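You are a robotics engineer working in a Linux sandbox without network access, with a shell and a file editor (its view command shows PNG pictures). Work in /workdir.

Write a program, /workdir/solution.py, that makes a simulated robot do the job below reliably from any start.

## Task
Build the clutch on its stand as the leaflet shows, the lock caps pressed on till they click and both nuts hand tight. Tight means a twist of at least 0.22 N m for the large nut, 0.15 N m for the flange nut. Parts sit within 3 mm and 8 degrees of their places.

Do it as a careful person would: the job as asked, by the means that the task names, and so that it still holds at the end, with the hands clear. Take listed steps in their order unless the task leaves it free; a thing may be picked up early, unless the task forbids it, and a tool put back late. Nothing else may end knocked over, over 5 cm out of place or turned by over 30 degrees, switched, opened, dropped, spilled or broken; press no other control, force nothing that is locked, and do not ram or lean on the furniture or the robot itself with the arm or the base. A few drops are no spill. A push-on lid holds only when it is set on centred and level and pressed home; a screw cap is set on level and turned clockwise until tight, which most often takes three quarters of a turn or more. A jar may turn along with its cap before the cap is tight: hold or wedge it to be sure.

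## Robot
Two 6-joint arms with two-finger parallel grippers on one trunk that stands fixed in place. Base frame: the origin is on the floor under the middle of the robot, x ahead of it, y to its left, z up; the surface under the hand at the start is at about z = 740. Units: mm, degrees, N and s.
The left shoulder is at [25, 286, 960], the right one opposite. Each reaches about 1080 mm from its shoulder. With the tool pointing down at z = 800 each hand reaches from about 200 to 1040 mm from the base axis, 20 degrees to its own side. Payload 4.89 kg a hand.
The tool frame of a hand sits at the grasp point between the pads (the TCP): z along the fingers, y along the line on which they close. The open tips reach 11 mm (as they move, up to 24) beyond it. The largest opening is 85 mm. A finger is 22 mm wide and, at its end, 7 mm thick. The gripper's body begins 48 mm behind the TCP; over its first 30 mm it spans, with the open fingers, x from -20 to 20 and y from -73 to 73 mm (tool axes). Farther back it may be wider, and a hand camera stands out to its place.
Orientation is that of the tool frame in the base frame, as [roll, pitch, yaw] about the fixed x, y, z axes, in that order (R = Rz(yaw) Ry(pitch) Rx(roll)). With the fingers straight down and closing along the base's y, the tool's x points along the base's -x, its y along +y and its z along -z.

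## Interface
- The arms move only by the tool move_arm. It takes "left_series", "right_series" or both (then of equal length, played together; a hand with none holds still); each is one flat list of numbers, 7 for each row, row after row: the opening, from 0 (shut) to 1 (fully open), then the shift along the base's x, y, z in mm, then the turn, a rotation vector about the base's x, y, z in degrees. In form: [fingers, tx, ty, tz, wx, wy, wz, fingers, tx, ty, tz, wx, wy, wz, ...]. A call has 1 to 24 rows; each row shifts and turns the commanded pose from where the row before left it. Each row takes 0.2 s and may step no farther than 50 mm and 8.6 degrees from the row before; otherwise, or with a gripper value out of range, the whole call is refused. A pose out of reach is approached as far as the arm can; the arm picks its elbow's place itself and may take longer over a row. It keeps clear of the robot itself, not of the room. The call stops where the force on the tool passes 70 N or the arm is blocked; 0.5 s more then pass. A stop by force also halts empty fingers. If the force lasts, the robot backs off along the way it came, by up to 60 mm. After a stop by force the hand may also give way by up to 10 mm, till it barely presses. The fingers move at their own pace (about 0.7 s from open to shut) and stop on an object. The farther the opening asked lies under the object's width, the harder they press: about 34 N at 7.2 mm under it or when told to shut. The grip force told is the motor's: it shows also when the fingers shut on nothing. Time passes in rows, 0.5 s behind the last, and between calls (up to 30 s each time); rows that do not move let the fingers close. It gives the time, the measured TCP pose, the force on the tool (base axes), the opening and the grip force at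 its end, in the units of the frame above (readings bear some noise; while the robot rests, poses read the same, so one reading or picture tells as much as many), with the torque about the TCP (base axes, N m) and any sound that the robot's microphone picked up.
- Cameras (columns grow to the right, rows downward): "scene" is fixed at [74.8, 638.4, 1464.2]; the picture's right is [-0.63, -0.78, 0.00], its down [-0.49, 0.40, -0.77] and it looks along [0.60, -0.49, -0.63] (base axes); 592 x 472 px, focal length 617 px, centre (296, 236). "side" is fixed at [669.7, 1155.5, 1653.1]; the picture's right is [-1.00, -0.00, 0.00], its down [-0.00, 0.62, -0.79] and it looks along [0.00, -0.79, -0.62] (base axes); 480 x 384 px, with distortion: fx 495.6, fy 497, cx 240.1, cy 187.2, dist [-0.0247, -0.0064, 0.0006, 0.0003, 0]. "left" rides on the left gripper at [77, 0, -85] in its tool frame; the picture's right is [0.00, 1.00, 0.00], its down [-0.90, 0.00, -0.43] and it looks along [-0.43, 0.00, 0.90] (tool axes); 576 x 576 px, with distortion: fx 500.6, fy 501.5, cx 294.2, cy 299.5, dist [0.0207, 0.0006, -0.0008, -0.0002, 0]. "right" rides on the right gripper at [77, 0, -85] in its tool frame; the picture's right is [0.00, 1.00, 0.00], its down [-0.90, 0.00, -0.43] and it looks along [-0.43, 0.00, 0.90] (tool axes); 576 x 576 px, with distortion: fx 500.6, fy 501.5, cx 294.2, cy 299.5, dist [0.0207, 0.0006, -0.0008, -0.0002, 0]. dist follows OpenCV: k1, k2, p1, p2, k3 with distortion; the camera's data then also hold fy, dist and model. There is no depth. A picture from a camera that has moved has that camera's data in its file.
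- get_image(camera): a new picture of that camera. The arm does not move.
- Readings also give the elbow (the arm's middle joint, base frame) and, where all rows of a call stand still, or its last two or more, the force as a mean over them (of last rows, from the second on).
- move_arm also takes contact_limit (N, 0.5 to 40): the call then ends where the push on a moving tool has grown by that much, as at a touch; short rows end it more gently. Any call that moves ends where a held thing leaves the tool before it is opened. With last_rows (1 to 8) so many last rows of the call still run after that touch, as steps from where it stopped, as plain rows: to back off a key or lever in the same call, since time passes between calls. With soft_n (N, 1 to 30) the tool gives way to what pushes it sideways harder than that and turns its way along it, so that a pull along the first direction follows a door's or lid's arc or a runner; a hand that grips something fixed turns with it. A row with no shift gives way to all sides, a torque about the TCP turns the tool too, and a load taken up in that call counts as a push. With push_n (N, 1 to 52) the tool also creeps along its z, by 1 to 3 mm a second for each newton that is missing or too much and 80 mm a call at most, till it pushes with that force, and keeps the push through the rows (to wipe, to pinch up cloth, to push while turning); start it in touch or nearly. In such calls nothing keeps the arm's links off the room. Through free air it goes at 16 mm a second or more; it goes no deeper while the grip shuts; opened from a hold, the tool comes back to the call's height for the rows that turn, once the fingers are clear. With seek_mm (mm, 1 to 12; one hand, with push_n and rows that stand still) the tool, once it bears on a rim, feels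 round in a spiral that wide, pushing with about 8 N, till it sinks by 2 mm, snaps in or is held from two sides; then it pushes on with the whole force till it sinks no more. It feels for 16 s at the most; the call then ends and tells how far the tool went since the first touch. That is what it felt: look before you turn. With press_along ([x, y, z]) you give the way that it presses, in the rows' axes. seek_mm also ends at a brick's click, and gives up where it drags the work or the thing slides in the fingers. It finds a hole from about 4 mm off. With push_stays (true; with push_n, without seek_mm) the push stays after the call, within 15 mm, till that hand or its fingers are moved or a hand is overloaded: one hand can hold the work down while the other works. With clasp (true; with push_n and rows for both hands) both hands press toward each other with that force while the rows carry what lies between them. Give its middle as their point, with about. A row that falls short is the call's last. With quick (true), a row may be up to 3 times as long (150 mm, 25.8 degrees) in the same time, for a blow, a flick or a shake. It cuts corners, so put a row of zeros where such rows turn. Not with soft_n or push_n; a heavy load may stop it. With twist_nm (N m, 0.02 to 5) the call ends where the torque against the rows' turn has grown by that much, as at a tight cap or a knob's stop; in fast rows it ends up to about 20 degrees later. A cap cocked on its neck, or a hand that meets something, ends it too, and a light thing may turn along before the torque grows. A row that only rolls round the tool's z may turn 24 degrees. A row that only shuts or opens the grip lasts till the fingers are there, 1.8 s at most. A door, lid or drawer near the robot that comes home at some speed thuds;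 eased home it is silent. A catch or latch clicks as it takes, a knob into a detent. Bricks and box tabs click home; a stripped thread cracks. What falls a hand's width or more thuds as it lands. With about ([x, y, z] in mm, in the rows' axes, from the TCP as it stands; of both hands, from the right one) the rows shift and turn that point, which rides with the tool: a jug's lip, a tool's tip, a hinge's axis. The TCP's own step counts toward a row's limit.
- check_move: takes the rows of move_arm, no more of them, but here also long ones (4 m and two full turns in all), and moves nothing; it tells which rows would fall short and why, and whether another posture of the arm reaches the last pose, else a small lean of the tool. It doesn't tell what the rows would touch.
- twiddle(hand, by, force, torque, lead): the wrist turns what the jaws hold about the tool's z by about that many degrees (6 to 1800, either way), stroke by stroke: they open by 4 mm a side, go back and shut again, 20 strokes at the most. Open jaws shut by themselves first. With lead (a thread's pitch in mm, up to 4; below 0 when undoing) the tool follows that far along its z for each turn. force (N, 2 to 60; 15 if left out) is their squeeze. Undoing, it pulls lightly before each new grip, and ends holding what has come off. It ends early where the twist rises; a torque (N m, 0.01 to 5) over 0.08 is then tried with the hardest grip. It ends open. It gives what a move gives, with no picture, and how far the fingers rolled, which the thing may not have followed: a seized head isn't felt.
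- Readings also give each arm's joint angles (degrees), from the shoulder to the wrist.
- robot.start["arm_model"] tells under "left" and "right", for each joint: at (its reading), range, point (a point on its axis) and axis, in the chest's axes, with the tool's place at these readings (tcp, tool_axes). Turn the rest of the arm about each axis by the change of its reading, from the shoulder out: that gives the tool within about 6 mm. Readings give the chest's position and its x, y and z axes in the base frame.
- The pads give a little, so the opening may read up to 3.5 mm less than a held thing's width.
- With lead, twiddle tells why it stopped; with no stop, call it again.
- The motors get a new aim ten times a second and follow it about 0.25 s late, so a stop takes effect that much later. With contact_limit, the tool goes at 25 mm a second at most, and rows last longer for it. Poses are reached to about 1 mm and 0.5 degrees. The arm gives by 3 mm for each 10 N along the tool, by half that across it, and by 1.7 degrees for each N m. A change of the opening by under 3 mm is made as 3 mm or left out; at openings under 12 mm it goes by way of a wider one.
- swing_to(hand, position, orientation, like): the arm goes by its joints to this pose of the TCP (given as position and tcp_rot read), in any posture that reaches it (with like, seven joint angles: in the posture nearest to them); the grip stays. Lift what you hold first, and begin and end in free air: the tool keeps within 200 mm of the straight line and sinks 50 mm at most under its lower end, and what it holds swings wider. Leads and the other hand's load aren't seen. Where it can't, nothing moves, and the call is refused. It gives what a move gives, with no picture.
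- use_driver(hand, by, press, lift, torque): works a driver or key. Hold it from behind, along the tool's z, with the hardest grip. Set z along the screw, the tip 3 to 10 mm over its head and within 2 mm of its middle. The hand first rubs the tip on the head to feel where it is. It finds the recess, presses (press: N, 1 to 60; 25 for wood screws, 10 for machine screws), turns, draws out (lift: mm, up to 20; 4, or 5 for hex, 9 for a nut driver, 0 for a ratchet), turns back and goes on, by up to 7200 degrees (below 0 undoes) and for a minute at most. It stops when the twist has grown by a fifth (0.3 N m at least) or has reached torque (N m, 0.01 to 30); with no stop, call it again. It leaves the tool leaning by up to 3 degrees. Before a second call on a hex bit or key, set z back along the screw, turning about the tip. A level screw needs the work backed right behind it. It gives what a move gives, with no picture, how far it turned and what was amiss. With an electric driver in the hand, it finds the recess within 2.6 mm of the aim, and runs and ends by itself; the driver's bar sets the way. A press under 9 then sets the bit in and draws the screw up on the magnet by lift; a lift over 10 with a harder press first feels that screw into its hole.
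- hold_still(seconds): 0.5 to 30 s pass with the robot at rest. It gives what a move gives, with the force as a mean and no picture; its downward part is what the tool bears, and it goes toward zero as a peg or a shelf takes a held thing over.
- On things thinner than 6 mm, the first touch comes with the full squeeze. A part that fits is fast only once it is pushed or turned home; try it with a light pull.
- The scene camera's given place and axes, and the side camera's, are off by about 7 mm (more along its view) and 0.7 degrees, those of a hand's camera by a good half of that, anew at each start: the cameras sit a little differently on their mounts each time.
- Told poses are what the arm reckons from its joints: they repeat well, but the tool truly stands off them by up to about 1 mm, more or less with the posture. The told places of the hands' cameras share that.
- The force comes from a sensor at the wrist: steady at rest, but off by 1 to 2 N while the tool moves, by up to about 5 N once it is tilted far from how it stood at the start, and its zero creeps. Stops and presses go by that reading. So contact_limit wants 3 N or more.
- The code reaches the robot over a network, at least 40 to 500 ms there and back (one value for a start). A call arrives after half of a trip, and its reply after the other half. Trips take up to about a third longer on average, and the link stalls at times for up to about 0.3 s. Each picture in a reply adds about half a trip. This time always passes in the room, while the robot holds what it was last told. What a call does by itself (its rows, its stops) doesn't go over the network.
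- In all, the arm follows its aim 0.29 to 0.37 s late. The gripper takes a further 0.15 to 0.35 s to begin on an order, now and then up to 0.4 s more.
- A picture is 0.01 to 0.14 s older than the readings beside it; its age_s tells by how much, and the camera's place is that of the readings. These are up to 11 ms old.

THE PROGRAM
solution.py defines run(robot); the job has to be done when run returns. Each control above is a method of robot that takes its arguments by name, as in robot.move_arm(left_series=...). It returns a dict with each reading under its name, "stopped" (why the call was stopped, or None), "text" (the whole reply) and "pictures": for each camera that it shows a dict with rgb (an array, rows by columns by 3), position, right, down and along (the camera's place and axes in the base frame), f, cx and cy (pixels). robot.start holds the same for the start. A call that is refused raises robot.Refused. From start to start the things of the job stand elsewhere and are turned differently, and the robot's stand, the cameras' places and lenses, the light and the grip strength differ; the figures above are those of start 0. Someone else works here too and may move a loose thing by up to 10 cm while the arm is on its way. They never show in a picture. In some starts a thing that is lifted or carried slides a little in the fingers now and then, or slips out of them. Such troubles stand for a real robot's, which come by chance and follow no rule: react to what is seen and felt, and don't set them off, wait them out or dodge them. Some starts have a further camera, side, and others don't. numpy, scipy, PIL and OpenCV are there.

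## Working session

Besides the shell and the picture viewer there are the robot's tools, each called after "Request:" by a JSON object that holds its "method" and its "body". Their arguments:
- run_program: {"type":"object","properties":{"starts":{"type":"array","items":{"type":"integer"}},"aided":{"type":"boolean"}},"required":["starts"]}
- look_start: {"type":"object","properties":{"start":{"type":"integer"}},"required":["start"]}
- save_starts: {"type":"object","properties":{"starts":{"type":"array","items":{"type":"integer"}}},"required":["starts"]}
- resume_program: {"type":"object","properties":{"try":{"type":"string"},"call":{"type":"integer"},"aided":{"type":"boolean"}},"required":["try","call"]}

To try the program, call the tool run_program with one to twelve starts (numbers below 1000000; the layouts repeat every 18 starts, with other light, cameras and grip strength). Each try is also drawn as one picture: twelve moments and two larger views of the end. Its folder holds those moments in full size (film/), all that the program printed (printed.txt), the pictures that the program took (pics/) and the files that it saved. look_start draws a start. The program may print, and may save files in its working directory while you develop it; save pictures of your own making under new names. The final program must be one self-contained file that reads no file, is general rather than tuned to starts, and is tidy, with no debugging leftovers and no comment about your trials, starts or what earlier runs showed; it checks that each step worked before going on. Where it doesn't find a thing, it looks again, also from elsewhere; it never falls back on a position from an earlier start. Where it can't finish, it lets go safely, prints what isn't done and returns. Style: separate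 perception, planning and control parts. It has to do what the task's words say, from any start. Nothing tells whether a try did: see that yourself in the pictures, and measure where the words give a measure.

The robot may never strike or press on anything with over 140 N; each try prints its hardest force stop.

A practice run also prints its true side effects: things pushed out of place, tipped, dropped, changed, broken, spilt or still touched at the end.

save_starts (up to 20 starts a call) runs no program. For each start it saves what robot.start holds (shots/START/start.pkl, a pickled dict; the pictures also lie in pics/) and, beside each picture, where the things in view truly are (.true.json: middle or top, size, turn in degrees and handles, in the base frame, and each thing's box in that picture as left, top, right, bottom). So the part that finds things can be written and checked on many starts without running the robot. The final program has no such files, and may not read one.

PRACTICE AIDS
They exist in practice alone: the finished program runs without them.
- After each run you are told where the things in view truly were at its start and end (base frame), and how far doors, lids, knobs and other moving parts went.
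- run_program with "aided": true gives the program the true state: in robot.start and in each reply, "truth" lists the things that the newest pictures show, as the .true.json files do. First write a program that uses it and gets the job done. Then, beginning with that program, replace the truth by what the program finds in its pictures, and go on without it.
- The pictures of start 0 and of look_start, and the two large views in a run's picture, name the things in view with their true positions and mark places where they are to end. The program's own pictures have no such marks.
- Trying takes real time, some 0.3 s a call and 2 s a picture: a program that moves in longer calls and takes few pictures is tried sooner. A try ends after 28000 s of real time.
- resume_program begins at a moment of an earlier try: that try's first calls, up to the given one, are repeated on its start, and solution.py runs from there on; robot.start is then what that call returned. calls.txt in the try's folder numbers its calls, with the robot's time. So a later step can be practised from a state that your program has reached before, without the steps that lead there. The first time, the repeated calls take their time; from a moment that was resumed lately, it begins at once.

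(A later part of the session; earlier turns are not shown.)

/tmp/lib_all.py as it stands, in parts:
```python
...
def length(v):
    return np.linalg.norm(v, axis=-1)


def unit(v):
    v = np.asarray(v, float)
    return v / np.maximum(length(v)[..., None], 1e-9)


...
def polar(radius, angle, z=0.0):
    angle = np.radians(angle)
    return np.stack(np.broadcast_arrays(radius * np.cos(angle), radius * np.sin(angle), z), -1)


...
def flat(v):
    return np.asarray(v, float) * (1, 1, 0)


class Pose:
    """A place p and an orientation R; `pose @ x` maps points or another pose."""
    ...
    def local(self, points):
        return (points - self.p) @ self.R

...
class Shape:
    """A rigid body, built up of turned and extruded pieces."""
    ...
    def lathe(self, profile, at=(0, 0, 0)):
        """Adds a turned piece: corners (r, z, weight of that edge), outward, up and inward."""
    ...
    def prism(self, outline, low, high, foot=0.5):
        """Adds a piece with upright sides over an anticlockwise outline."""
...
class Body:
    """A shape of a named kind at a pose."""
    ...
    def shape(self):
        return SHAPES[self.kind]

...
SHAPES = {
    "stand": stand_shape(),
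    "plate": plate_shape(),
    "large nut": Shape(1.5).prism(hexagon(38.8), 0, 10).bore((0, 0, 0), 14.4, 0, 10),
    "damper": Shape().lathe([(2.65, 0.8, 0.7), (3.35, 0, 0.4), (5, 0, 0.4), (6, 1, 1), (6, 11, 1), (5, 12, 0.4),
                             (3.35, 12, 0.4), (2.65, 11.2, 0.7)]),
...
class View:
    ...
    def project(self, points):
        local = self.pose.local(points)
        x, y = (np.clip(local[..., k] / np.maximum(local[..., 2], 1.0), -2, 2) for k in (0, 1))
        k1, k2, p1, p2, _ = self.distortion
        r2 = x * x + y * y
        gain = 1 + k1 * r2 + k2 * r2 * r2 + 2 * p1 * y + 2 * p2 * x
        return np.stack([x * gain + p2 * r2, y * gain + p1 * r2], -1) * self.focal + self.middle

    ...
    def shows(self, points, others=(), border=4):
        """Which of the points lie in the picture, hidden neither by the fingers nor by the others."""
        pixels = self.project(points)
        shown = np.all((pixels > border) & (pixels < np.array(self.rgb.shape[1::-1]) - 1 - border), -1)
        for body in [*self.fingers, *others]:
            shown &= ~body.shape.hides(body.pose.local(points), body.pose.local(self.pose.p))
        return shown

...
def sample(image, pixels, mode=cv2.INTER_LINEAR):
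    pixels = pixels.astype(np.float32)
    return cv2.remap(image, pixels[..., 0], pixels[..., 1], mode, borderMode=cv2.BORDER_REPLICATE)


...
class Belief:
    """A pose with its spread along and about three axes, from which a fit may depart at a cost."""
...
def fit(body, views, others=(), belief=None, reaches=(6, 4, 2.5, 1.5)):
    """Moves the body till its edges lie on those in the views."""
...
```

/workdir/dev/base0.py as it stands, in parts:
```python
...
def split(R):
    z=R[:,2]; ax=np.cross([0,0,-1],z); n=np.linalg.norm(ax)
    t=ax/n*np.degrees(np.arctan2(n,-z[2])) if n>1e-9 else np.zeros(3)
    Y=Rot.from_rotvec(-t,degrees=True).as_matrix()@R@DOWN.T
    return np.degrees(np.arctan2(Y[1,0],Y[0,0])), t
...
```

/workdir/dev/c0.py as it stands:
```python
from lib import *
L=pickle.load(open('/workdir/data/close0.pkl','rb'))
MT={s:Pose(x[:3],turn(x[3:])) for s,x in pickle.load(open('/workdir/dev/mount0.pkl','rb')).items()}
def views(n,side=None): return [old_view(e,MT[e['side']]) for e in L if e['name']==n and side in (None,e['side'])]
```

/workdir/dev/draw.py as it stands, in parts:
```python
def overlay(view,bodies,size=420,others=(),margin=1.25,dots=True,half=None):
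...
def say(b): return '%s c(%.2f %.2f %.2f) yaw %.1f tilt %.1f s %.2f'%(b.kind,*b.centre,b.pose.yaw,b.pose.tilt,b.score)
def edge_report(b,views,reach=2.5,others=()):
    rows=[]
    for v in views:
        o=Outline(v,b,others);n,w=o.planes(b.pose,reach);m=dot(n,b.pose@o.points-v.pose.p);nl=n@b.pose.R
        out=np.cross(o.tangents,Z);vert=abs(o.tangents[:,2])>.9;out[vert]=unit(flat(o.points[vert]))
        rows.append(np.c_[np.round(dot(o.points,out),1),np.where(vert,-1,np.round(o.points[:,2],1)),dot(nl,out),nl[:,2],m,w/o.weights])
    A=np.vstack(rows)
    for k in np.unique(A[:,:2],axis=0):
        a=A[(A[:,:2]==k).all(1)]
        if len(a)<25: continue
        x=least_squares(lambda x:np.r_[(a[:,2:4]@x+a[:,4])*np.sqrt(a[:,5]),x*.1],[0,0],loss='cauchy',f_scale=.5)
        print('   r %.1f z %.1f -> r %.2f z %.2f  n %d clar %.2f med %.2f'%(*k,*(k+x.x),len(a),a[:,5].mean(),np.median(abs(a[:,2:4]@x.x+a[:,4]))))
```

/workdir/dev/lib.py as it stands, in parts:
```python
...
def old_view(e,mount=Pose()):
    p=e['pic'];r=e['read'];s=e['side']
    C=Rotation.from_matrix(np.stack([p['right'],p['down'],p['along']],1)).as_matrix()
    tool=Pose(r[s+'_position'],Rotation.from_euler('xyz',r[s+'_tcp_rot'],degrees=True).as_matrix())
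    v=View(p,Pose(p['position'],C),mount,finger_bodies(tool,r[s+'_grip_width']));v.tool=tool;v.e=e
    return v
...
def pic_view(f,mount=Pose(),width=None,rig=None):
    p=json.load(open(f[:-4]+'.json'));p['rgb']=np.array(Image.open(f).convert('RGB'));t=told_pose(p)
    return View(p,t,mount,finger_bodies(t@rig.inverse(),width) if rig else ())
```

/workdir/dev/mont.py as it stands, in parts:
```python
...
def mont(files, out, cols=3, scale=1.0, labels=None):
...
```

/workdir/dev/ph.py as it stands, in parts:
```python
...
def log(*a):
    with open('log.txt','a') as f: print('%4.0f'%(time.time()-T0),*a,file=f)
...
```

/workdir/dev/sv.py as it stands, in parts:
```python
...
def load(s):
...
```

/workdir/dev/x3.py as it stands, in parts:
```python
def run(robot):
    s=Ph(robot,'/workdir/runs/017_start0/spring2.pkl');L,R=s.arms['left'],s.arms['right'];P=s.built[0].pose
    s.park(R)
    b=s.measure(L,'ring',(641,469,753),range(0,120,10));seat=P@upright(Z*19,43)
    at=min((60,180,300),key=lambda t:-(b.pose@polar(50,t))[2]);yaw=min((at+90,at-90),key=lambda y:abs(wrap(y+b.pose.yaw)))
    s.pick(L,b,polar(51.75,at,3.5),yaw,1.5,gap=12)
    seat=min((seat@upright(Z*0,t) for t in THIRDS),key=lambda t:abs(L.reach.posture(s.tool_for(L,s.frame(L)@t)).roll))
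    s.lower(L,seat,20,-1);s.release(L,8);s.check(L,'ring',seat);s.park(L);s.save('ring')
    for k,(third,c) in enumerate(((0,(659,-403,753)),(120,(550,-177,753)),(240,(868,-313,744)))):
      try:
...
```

View /workdir/view/a.png

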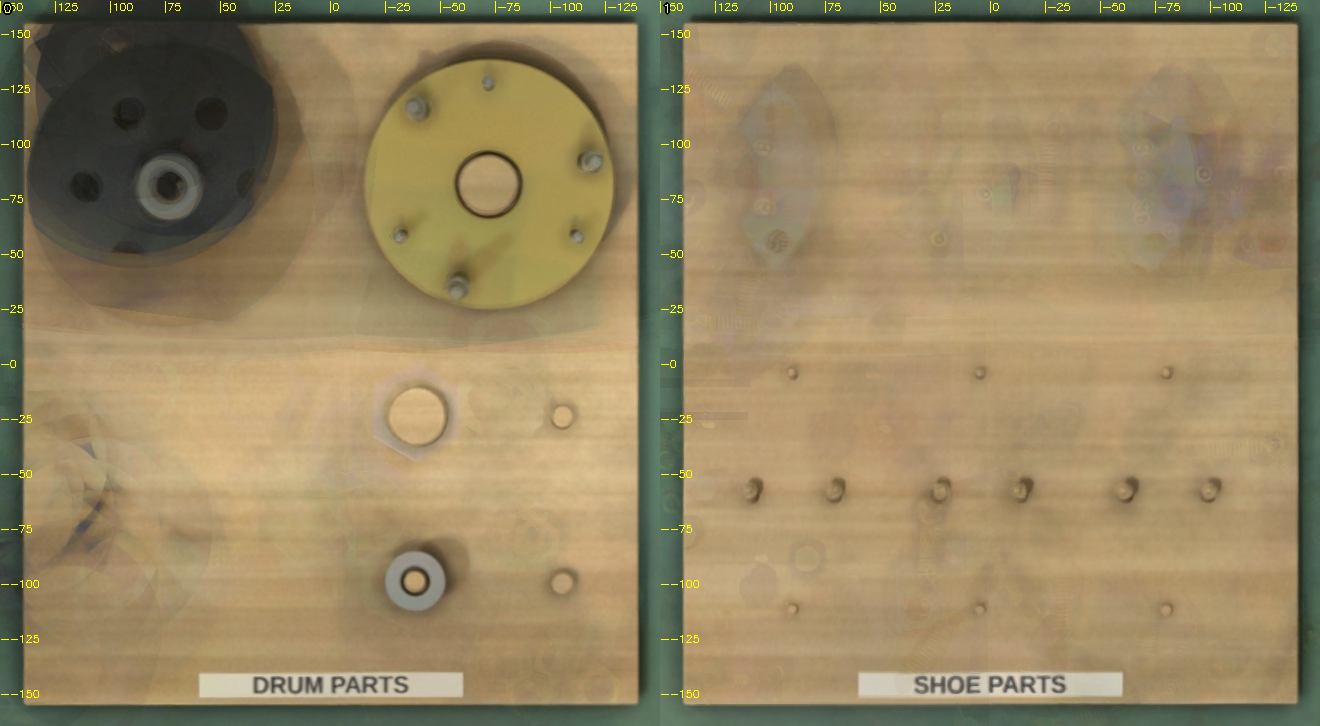

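```bash
cd /workdir/dev && cat > /tmp/p.py <<'E'
from sv import *
import c0
B=pickle.load(open('../data/boards.pkl','rb'))
S=pickle.load(open('/workdir/runs/017_start0/spring2.pkl','rb'))
V={k:[old_view(e,c0.MT[k]) for e in c0.L if e['side']==k] for k in('left','right')}
for k in V:
    for r in('015','017','018','019','020'):
        V[k]+=[pic_view(f,Pose(*S[k][1]),85,Pose(*S[k][2])) for f in sorted(glob.glob(f'../runs/{r}_start0/pics/*_{k}.png'))]
print({k:len(V[k]) for k in V})
ims=[]
for side,x,y,half in(('left',82,-72,30),('left',-24,-39,20),('left',-24,-105,14),('left',-100,-105,14),('left',-100,-39,18),('right',-4,90,12),('right',-58,71,16),('right',-111,90,12)):
    P=Pose(*B[0,side]);p=P@np.array((x,y,9.))
    c=[v for v in V[side] if v.shows(p+np.array([[0,0,0],[0,0,25.]]),border=20).all() and length(v.pose.p-p)<330]
    c.sort(key=lambda v:-length(flat(v.pose.p-p))/length(v.pose.p-p)**2);print(side,x,y,len(c))
    if x==82: c=[v for v in c if not hasattr(v,'e')][::-1]; c=[v for v in V[side][::-1] if v in c]
    for v in c[:1]+c[2:3]+c[5:6]:
        h=unit(np.cross(Z,v.pose.p-p));k=300/(2*half);zz,hh=np.meshgrid(np.arange(1.5*half,-.5*half,-1/k),np.arange(-half,half,1/k),indexing='ij')
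        im=sample(v.rgb,v.project(p+zz[...,None]*Z+hh[...,None]*h),cv2.INTER_CUBIC)[:,:,::-1].copy()
        for g in range(0,int(1.5*half),5): cv2.putText(im,'-%d'%g,(0,int((1.5*half-g)*k)+4),0,.4,(255,0,0));im[int((1.5*half-g)*k),140:160:2]=(255,0,0)
        for g in range(-10,11,5): im[-8:,int((g+half)*k)]=(255,0,0)
        ims.append(im)
mont(ims,'../view/a.png',6,.85)
E
time python3 - < /tmp/p.py
```

```text
{'left': 124, 'right': 174}
left 82 -72 12
left -24 -39 17
left -24 -105 17
left -100 -105 21
left -100 -39 21
right -4 90 48
right -58 71 25
right -111 90 14
real	0m9.564s
user	0m4.900s
sys	0m1.170s
```

View /workdir/view/a.png

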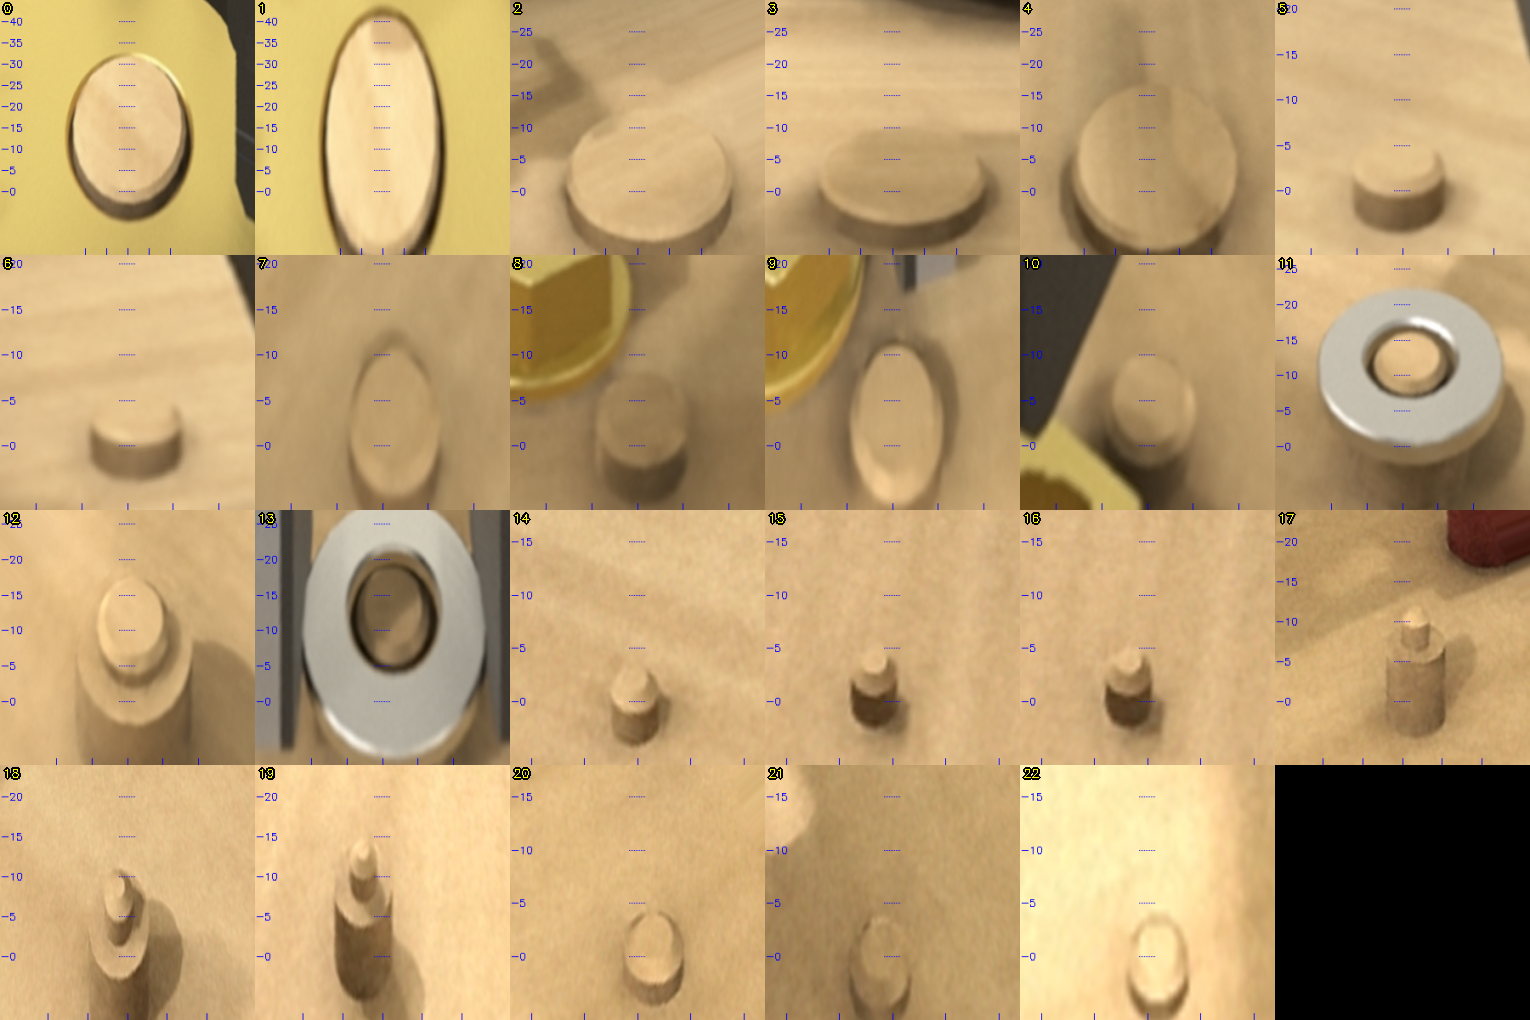

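```bash
cd /workdir/dev && python3 - <<'E'
t=open('/tmp/p.py').read().split('ims=[]')[0]
t+='''
def peg(*steps):
    pr=[(0,0,0)];z=0
    for r,h in steps: pr+=[(r,z,.5),(r,h,1)];z=h
    return Shape().lathe(pr+[(0,z,0)])
SHAPES['board']=Shape(4.0).prism(np.array([(-155,-139.2,0),(155,-139.2,0),(155,139.2,0),(-155,139.2,0)]),0,9);SHAPES['board'].CELL=1.
for side in V:
    b=Body('board',Pose(*B[0,side]));b=fit(b,V[side][:70],belief=Belief(b.pose,(5,5,.01),(.01,.01,5)));print(say(b));edge_report(b,V[side][:70]);B[0,side]=(b.pose.p,b.pose.R)
for side,x,y,st in [('left',82,-72,[(16,14),(12.7,17.5)]),('left',-24,-39,[(13,4)]),('left',-24,-105,[(5,4)]),('left',-100,-105,[(5,4)]),('left',-100,-39,[(8,11),(4.7,14)])]+[('right',x,y,s) for x,s in((-4,[(2.1,3.5)]),(-111,[(2.7,2)])) for y in(90,5,-80)]+[('right',-58,y+d,[(3.7,9.5),(1.8,13.5)]) for y in(90,5,-80) for d in(-18.8,18.8)]:
    P=Pose(*B[0,side]);p=P@np.array((x,y,9.));SHAPES['peg']=peg(*st)
    c=[v for v in V[side] if v.shows(p+np.array([[0,0,0],[0,0,25.]]),border=20).all() and length(v.pose.p-p)<(500 if x==82 else 300)]
    if len(st)>1 and side=='left': c=c[-4:]
    b=Body('peg',Pose(p));b=fit(b,c[:25],belief=Belief(b.pose,(3,3,.05),(.01,.01,.01)));print(side,x,y,P.local(b.pose.p),'%.2f'%b.score,len(c))
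    if side=='left' or y>80: edge_report(b,c[:25],4)
    if x==82: mont([overlay(v,[b],300,margin=2) for v in c],'../view/a.png',4)
'''
exec(t)
E
```

```text
{'left': 124, 'right': 174}
board c(700.98 319.70 744.81) yaw -0.0 tilt 0.0 s 0.48Traceback (most recent call last):
  File "<stdin>", line 18, in <module>
  File "<string>", line 17, in <module>
  File "<string>", line 25, in edge_report
  File "/tmp/lib_all.py", line 541, in planes
    found, _, clarity = self.match(pose, reach)
                        ~~~~~~~~~~^^^^^^^^^^^^^
  File "/tmp/lib_all.py", line 527, in match
    gx, gy = (sample(slope, line, cv2.INTER_CUBIC) for slope in self.view.slopes)
    ^^^^^^
  File "/tmp/lib_all.py", line 527, in <genexpr>
    gx, gy = (sample(slope, line, cv2.INTER_CUBIC) for slope in self.view.slopes)
              ~~~~~~^^^^^^^^^^^^^^^^^^^^^^^^^^^^^^
  File "/tmp/lib_all.py", line 504, in sample
    return cv2.remap(image, pixels[..., 0], pixels[..., 1], mode, borderMode=cv2.BORDER_REPLICATE)
           ~~~~~~~~~^^^^^^^^^^^^^^^^^^^^^^^^^^^^^^^^^^^^^^^^^^^^^^^^^^^^^^^^^^^^^^^^^^^^^^^^^^^^^^
cv2.error: OpenCV(4.12.0) /io/opencv/modules/imgproc/src/imgwarp.cpp:1703: error: (-215:Assertion failed) !_map1.empty() in function 'remap'
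```

View /workdir/view/a.png

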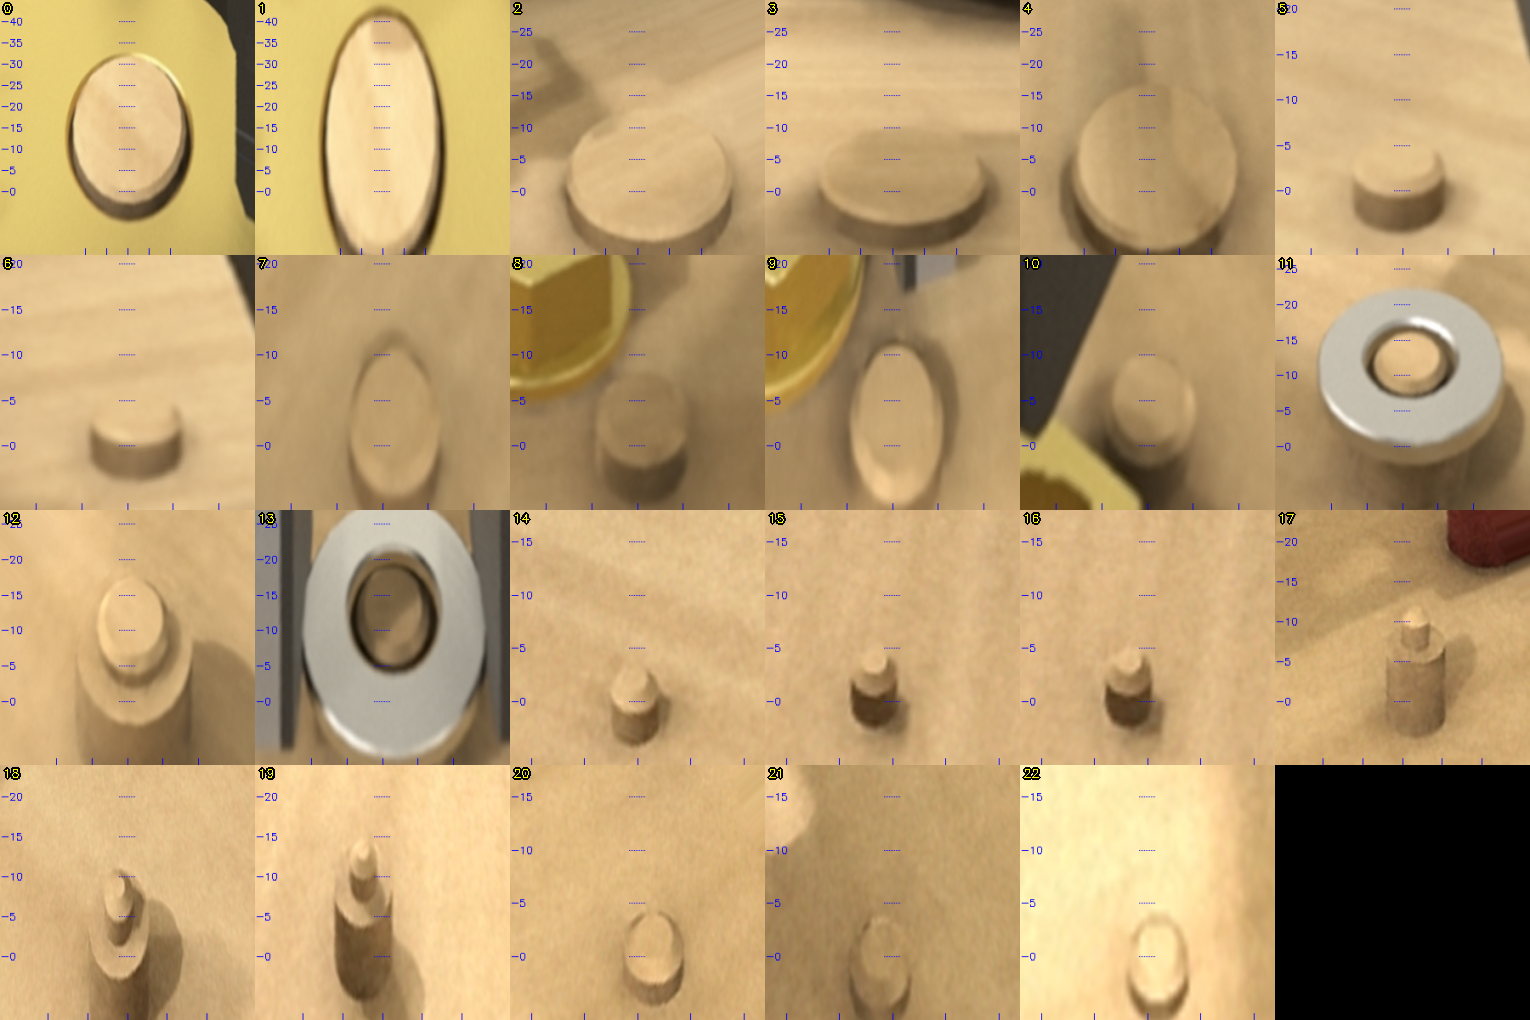

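```bash
cd /workdir/dev && sed -i 's/        o=Outline(v,b,others);n,w=o.planes/        o=Outline(v,b,others)\n        if len(o.points)<3: continue\n        n,w=o.planes/' draw.py && cat > /tmp/p2.py <<'E'
def peg(*steps):
    pr=[(0,0,0)];z=0
    for r,h in steps: pr+=[(r,z,.5),(r,h,1)];z=h
    return Shape().lathe(pr+[(0,z,0)])
SHAPES['board']=Shape(4.0).prism(np.array([(-155,-139.2,0),(155,-139.2,0),(155,139.2,0),(-155,139.2,0)]),0,9);SHAPES['board'].CELL=1.
for side in V:
    b=Body('board',Pose(*B[0,side]));b=fit(b,V[side][:70],belief=Belief(b.pose,(5,5,.01),(.01,.01,5)));print(say(b));edge_report(b,V[side][:70]);B[0,side]=(b.pose.p,b.pose.R)
for side,x,y,st in [('left',82,-72,[(16,14),(12.7,17.5)]),('left',-24,-39,[(13,4)]),('left',-24,-105,[(5,4)]),('left',-100,-105,[(5,4)]),('left',-100,-39,[(8,11),(4.7,14)])]+[('right',x,y,s) for x,s in((-4,[(2.1,3.5)]),(-111,[(2.7,2)])) for y in(90,5,-80)]+[('right',-58,y+d,[(3.7,9.5),(1.8,13.5)]) for y in(90,5,-80) for d in(-18.8,18.8)]:
    P=Pose(*B[0,side]);p=P@np.array((x,y,9.));SHAPES['peg']=peg(*st)
    c=[v for v in V[side] if v.shows(p+np.array([[0,0,0],[0,0,25.]]),border=20).all() and length(v.pose.p-p)<(500 if x==82 else 300)]
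    if len(st)>1 and side=='left': c=c[-4:]
    b=Body('peg',Pose(p));b=fit(b,c[:25],belief=Belief(b.pose,(3,3,.05),(.01,.01,.01)));print(side,x,y,P.local(b.pose.p),'%.2f'%b.score,len(c))
    if side=='left' or y>80: edge_report(b,c[:25],4)
    if x==82: mont([overlay(v,[b],300,margin=2) for v in c],'../view/a.png',4)
E
(sed '/^ims=\[\]/,$d' /tmp/p.py; cat /tmp/p2.py) | python3 -
```

```text
{'left': 124, 'right': 174}
board c(700.98 319.70 744.81) yaw -0.0 tilt 0.0 s 0.48
   r 139.2 z 0.0 -> r 139.45 z 0.68  n 1435 clar 0.78 med 0.35
   r 139.2 z 9.0 -> r 139.35 z 8.28  n 2523 clar 0.77 med 0.53
   r 155.0 z 0.0 -> r 153.69 z -2.14  n 503 clar 0.96 med 0.26
   r 155.0 z 9.0 -> r 155.12 z 7.65  n 1891 clar 0.77 med 0.49
   r 208.3 z -1.0 -> r 208.12 z -1.00  n 52 clar 0.32 med 0.51
board c(700.68 -280.69 744.74) yaw 0.1 tilt 0.0 s 0.51
   r 139.2 z 0.0 -> r 139.80 z 0.30  n 937 clar 0.75 med 0.32
   r 139.2 z 9.0 -> r 139.78 z 7.74  n 2957 clar 0.81 med 0.34
   r 155.0 z 0.0 -> r 155.29 z 0.98  n 132 clar 0.80 med 0.31
   r 155.0 z 9.0 -> r 155.25 z 7.74  n 1463 clar 0.83 med 0.53
left 82 -72 [ 81.94 -71.49   8.98] 0.44 4
   r 12.7 z -1.0 -> r 12.96 z -1.00  n 32 clar 0.92 med 0.31
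   r 12.7 z 14.0 -> r 12.19 z 12.93  n 133 clar 0.92 med 1.21
   r 12.7 z 17.5 -> r 12.87 z 17.46  n 297 clar 0.94 med 0.42
   r 16.0 z -1.0 -> r 14.97 z -1.00  n 112 clar 0.18 med 2.93
   r 16.0 z 0.0 -> r 15.68 z -0.95  n 163 clar 0.01 med 1.37
   r 16.0 z 14.0 -> r 14.94 z 15.67  n 381 clar 0.53 med 1.17
left -24 -39 [-24.96 -39.45   8.81] 0.65 17
   r 13.0 z -1.0 -> r 12.91 z -1.00  n 116 clar 0.69 med 0.68
   r 13.0 z 0.0 -> r 12.80 z -0.45  n 579 clar 0.80 med 0.40
   r 13.0 z 4.0 -> r 12.91 z 3.66  n 1296 clar 0.79 med 0.40
left -24 -105 [ -25.06 -104.58    8.94] 0.61 17
   r 5.0 z -1.0 -> r 4.94 z -1.00  n 132 clar 0.51 med 0.71
   r 5.0 z 0.0 -> r 4.98 z -0.14  n 241 clar 0.87 med 0.30
   r 5.0 z 4.0 -> r 4.90 z 3.61  n 516 clar 0.67 med 0.50
left -100 -105 [ -99.99 -104.61    8.91] 0.61 20
   r 5.0 z -1.0 -> r 4.91 z -1.00  n 152 clar 0.65 med 0.56
   r 5.0 z 0.0 -> r 4.97 z -0.36  n 266 clar 0.70 med 0.36
   r 5.0 z 4.0 -> r 4.85 z 3.33  n 620 clar 0.80 med 0.53
left -100 -39 [-100.33  -39.73    8.99] 0.59 4
   r 4.7 z 11.0 -> r 4.18 z 9.82  n 54 clar 0.81 med 0.70
   r 4.7 z 14.0 -> r 4.94 z 13.07  n 116 clar 0.80 med 0.65
   r 8.0 z -1.0 -> r 7.99 z -1.00  n 88 clar 0.61 med 0.42
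   r 8.0 z 0.0 -> r 7.94 z -0.00  n 89 clar 0.78 med 0.17
   r 8.0 z 11.0 -> r 7.97 z 10.95  n 200 clar 0.59 med 0.24
right -4 90 [-5.43 89.94  8.97] 0.42 47
   r 2.1 z -1.0 -> r 2.24 z -1.00  n 200 clar 0.44 med 0.61
   r 2.1 z 0.0 -> r 2.10 z -0.38  n 151 clar 0.80 med 0.38
   r 2.1 z 3.5 -> r 2.14 z 2.74  n 325 clar 0.50 med 0.85
right -4 5 [-5.41  5.26  8.97] 0.44 44
right -4 -80 [ -5.54 -80.03   8.99] 0.47 14
right -111 90 [-112.49   89.95    8.98] 0.57 14
   r 2.7 z 0.0 -> r 2.92 z 0.03  n 105 clar 0.82 med 0.44
   r 2.7 z 2.0 -> r 2.75 z 1.78  n 224 clar 0.56 med 0.56
right -111 5 [-112.5     4.91    8.99] 0.45 14
right -111 -80 [-112.49  -80.24    8.99] 0.52 15
right -58 71.2 [-58.6   70.47   9.  ] 0.25 24
right -58 108.8 [-60.24 108.75   8.97] 0.43 18
   r 1.8 z -1.0 -> r 1.79 z -1.00  n 144 clar 0.32 med 0.81
   r 1.8 z 9.5 -> r 1.57 z 8.68  n 102 clar 0.63 med 0.49
   r 1.8 z 13.5 -> r 1.77 z 12.60  n 216 clar 0.30 med 1.39
   r 3.7 z -1.0 -> r 3.61 z -1.00  n 360 clar 0.59 med 0.45
   r 3.7 z 0.0 -> r 3.64 z -0.33  n 195 clar 0.79 med 0.39
   r 3.7 z 9.5 -> r 3.51 z 8.61  n 377 clar 0.48 med 0.68
right -58 -13.8 [-58.05 -14.28   8.99] 0.24 18
right -58 23.8 [-58.78  23.92   9.  ] 0.25 29
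right -58 -98.8 [-58.2 -99.3   9. ] 0.22 19
right -58 -61.2 [-58.55 -61.54   9.  ] 0.22 22
```

View /workdir/view/a.png

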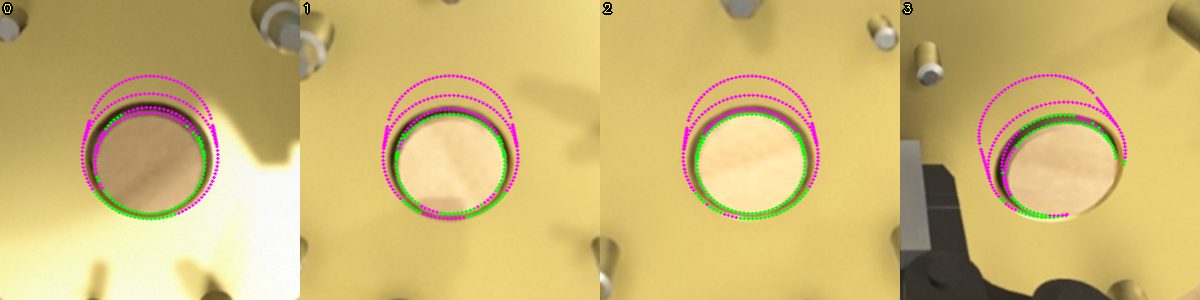

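```bash
cd /workdir
cd dev && python3 - <<'E'
from sv import *
ims=[];F=[]
for s in range(36):
    p=pickle.load(open(f'../shots/{s}/start.pkl','rb'))['pictures'];F.append((p['left']['f'],p['left']['rgb'].shape[0]))
print(F)
C={'mat':(0,0),'wood':(.43,-.17),'grey':(.27,.14),'yellow':(.42,-.55),'red':(1.1,.15),'blue':(-.02,.43)}
col=np.array([(60,110,60),(120,160,190),(255,255,255),(0,220,255),(0,0,255),(255,80,0)],np.uint8)
for s,side,i in((13,'right',1),(8,'right',2),(12,'left',1),(11,'right',2)):
    vs,sp=load(s)[side]
    mat=np.median(np.vstack([sample(v.rgb,v.project(sp+polar(95,np.arange(0,360,3)))[None])[0] for v in vs if v.e['name']=='stand']),0)
    v=[v for v in vs if v.e['name']=='survey'][i];L=np.log(cv2.GaussianBlur(v.rgb.astype(np.float32),(0,0),.8)+3)-np.log(mat+3);ch=L[...,::2]-L[...,1:2]
    k=np.argmin([length(ch-c) for c in C.values()],0);ims+=[v.rgb[:,:,::-1],col[k]]
    print(s,[np.median(ch[k==j],0) for j in range(5)])
mont(ims,'../view/a.png',4,.68)
E
```

```text
[(500.6, 576), (500.6, 576), (500.6, 576), (500.6, 576), (500.6, 576), (500.6, 576), (500.6, 576), (500.6, 576), (500.6, 576), (500.6, 576), (500.6, 576), (500.6, 576), (500.6, 576), (500.6, 576), (500.6, 576), (500.6, 576), (500.6, 576), (500.6, 576), (500.6, 576), (500.6, 576), (500.6, 576), (500.6, 576), (500.6, 576), (500.6, 576), (500.6, 576), (500.6, 576), (500.6, 576), (500.6, 576), (500.6, 576), (500.6, 576), (500.6, 576), (500.6, 576), (500.6, 576), (500.6, 576), (500.6, 576), (500.6, 576)]
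13 [array([ 0.02, -0.01]), array([ 0.42, -0.16]), array([0.29, 0.07]), array([ 0.45, -0.73]), array([ 1.09, -0.05])]
8 [array([ 0.04, -0.01]), array([ 0.42, -0.14]), array([0.3 , 0.08]), array([ 0.45, -0.69]), array([ 1.03, -0.01])]
12 [array([ 0.04, -0.02]), array([ 0.43, -0.15]), array([0.29, 0.1 ]), array([ 0.39, -0.41]), array([nan, nan])]
11 [array([ 0.02, -0.01]), array([ 0.41, -0.16]), array([0.29, 0.06]), array([ 0.45, -0.75]), array([ 1.06, -0.03])]
numpy/_core/fromnumeric.py:3860: RuntimeWarning: Mean of empty slice.
  return _methods._mean(a, axis=axis, dtype=dtype,
numpy/_core/_methods.py:136: RuntimeWarning: invalid value encountered in divide
  ret = um.true_divide(
```

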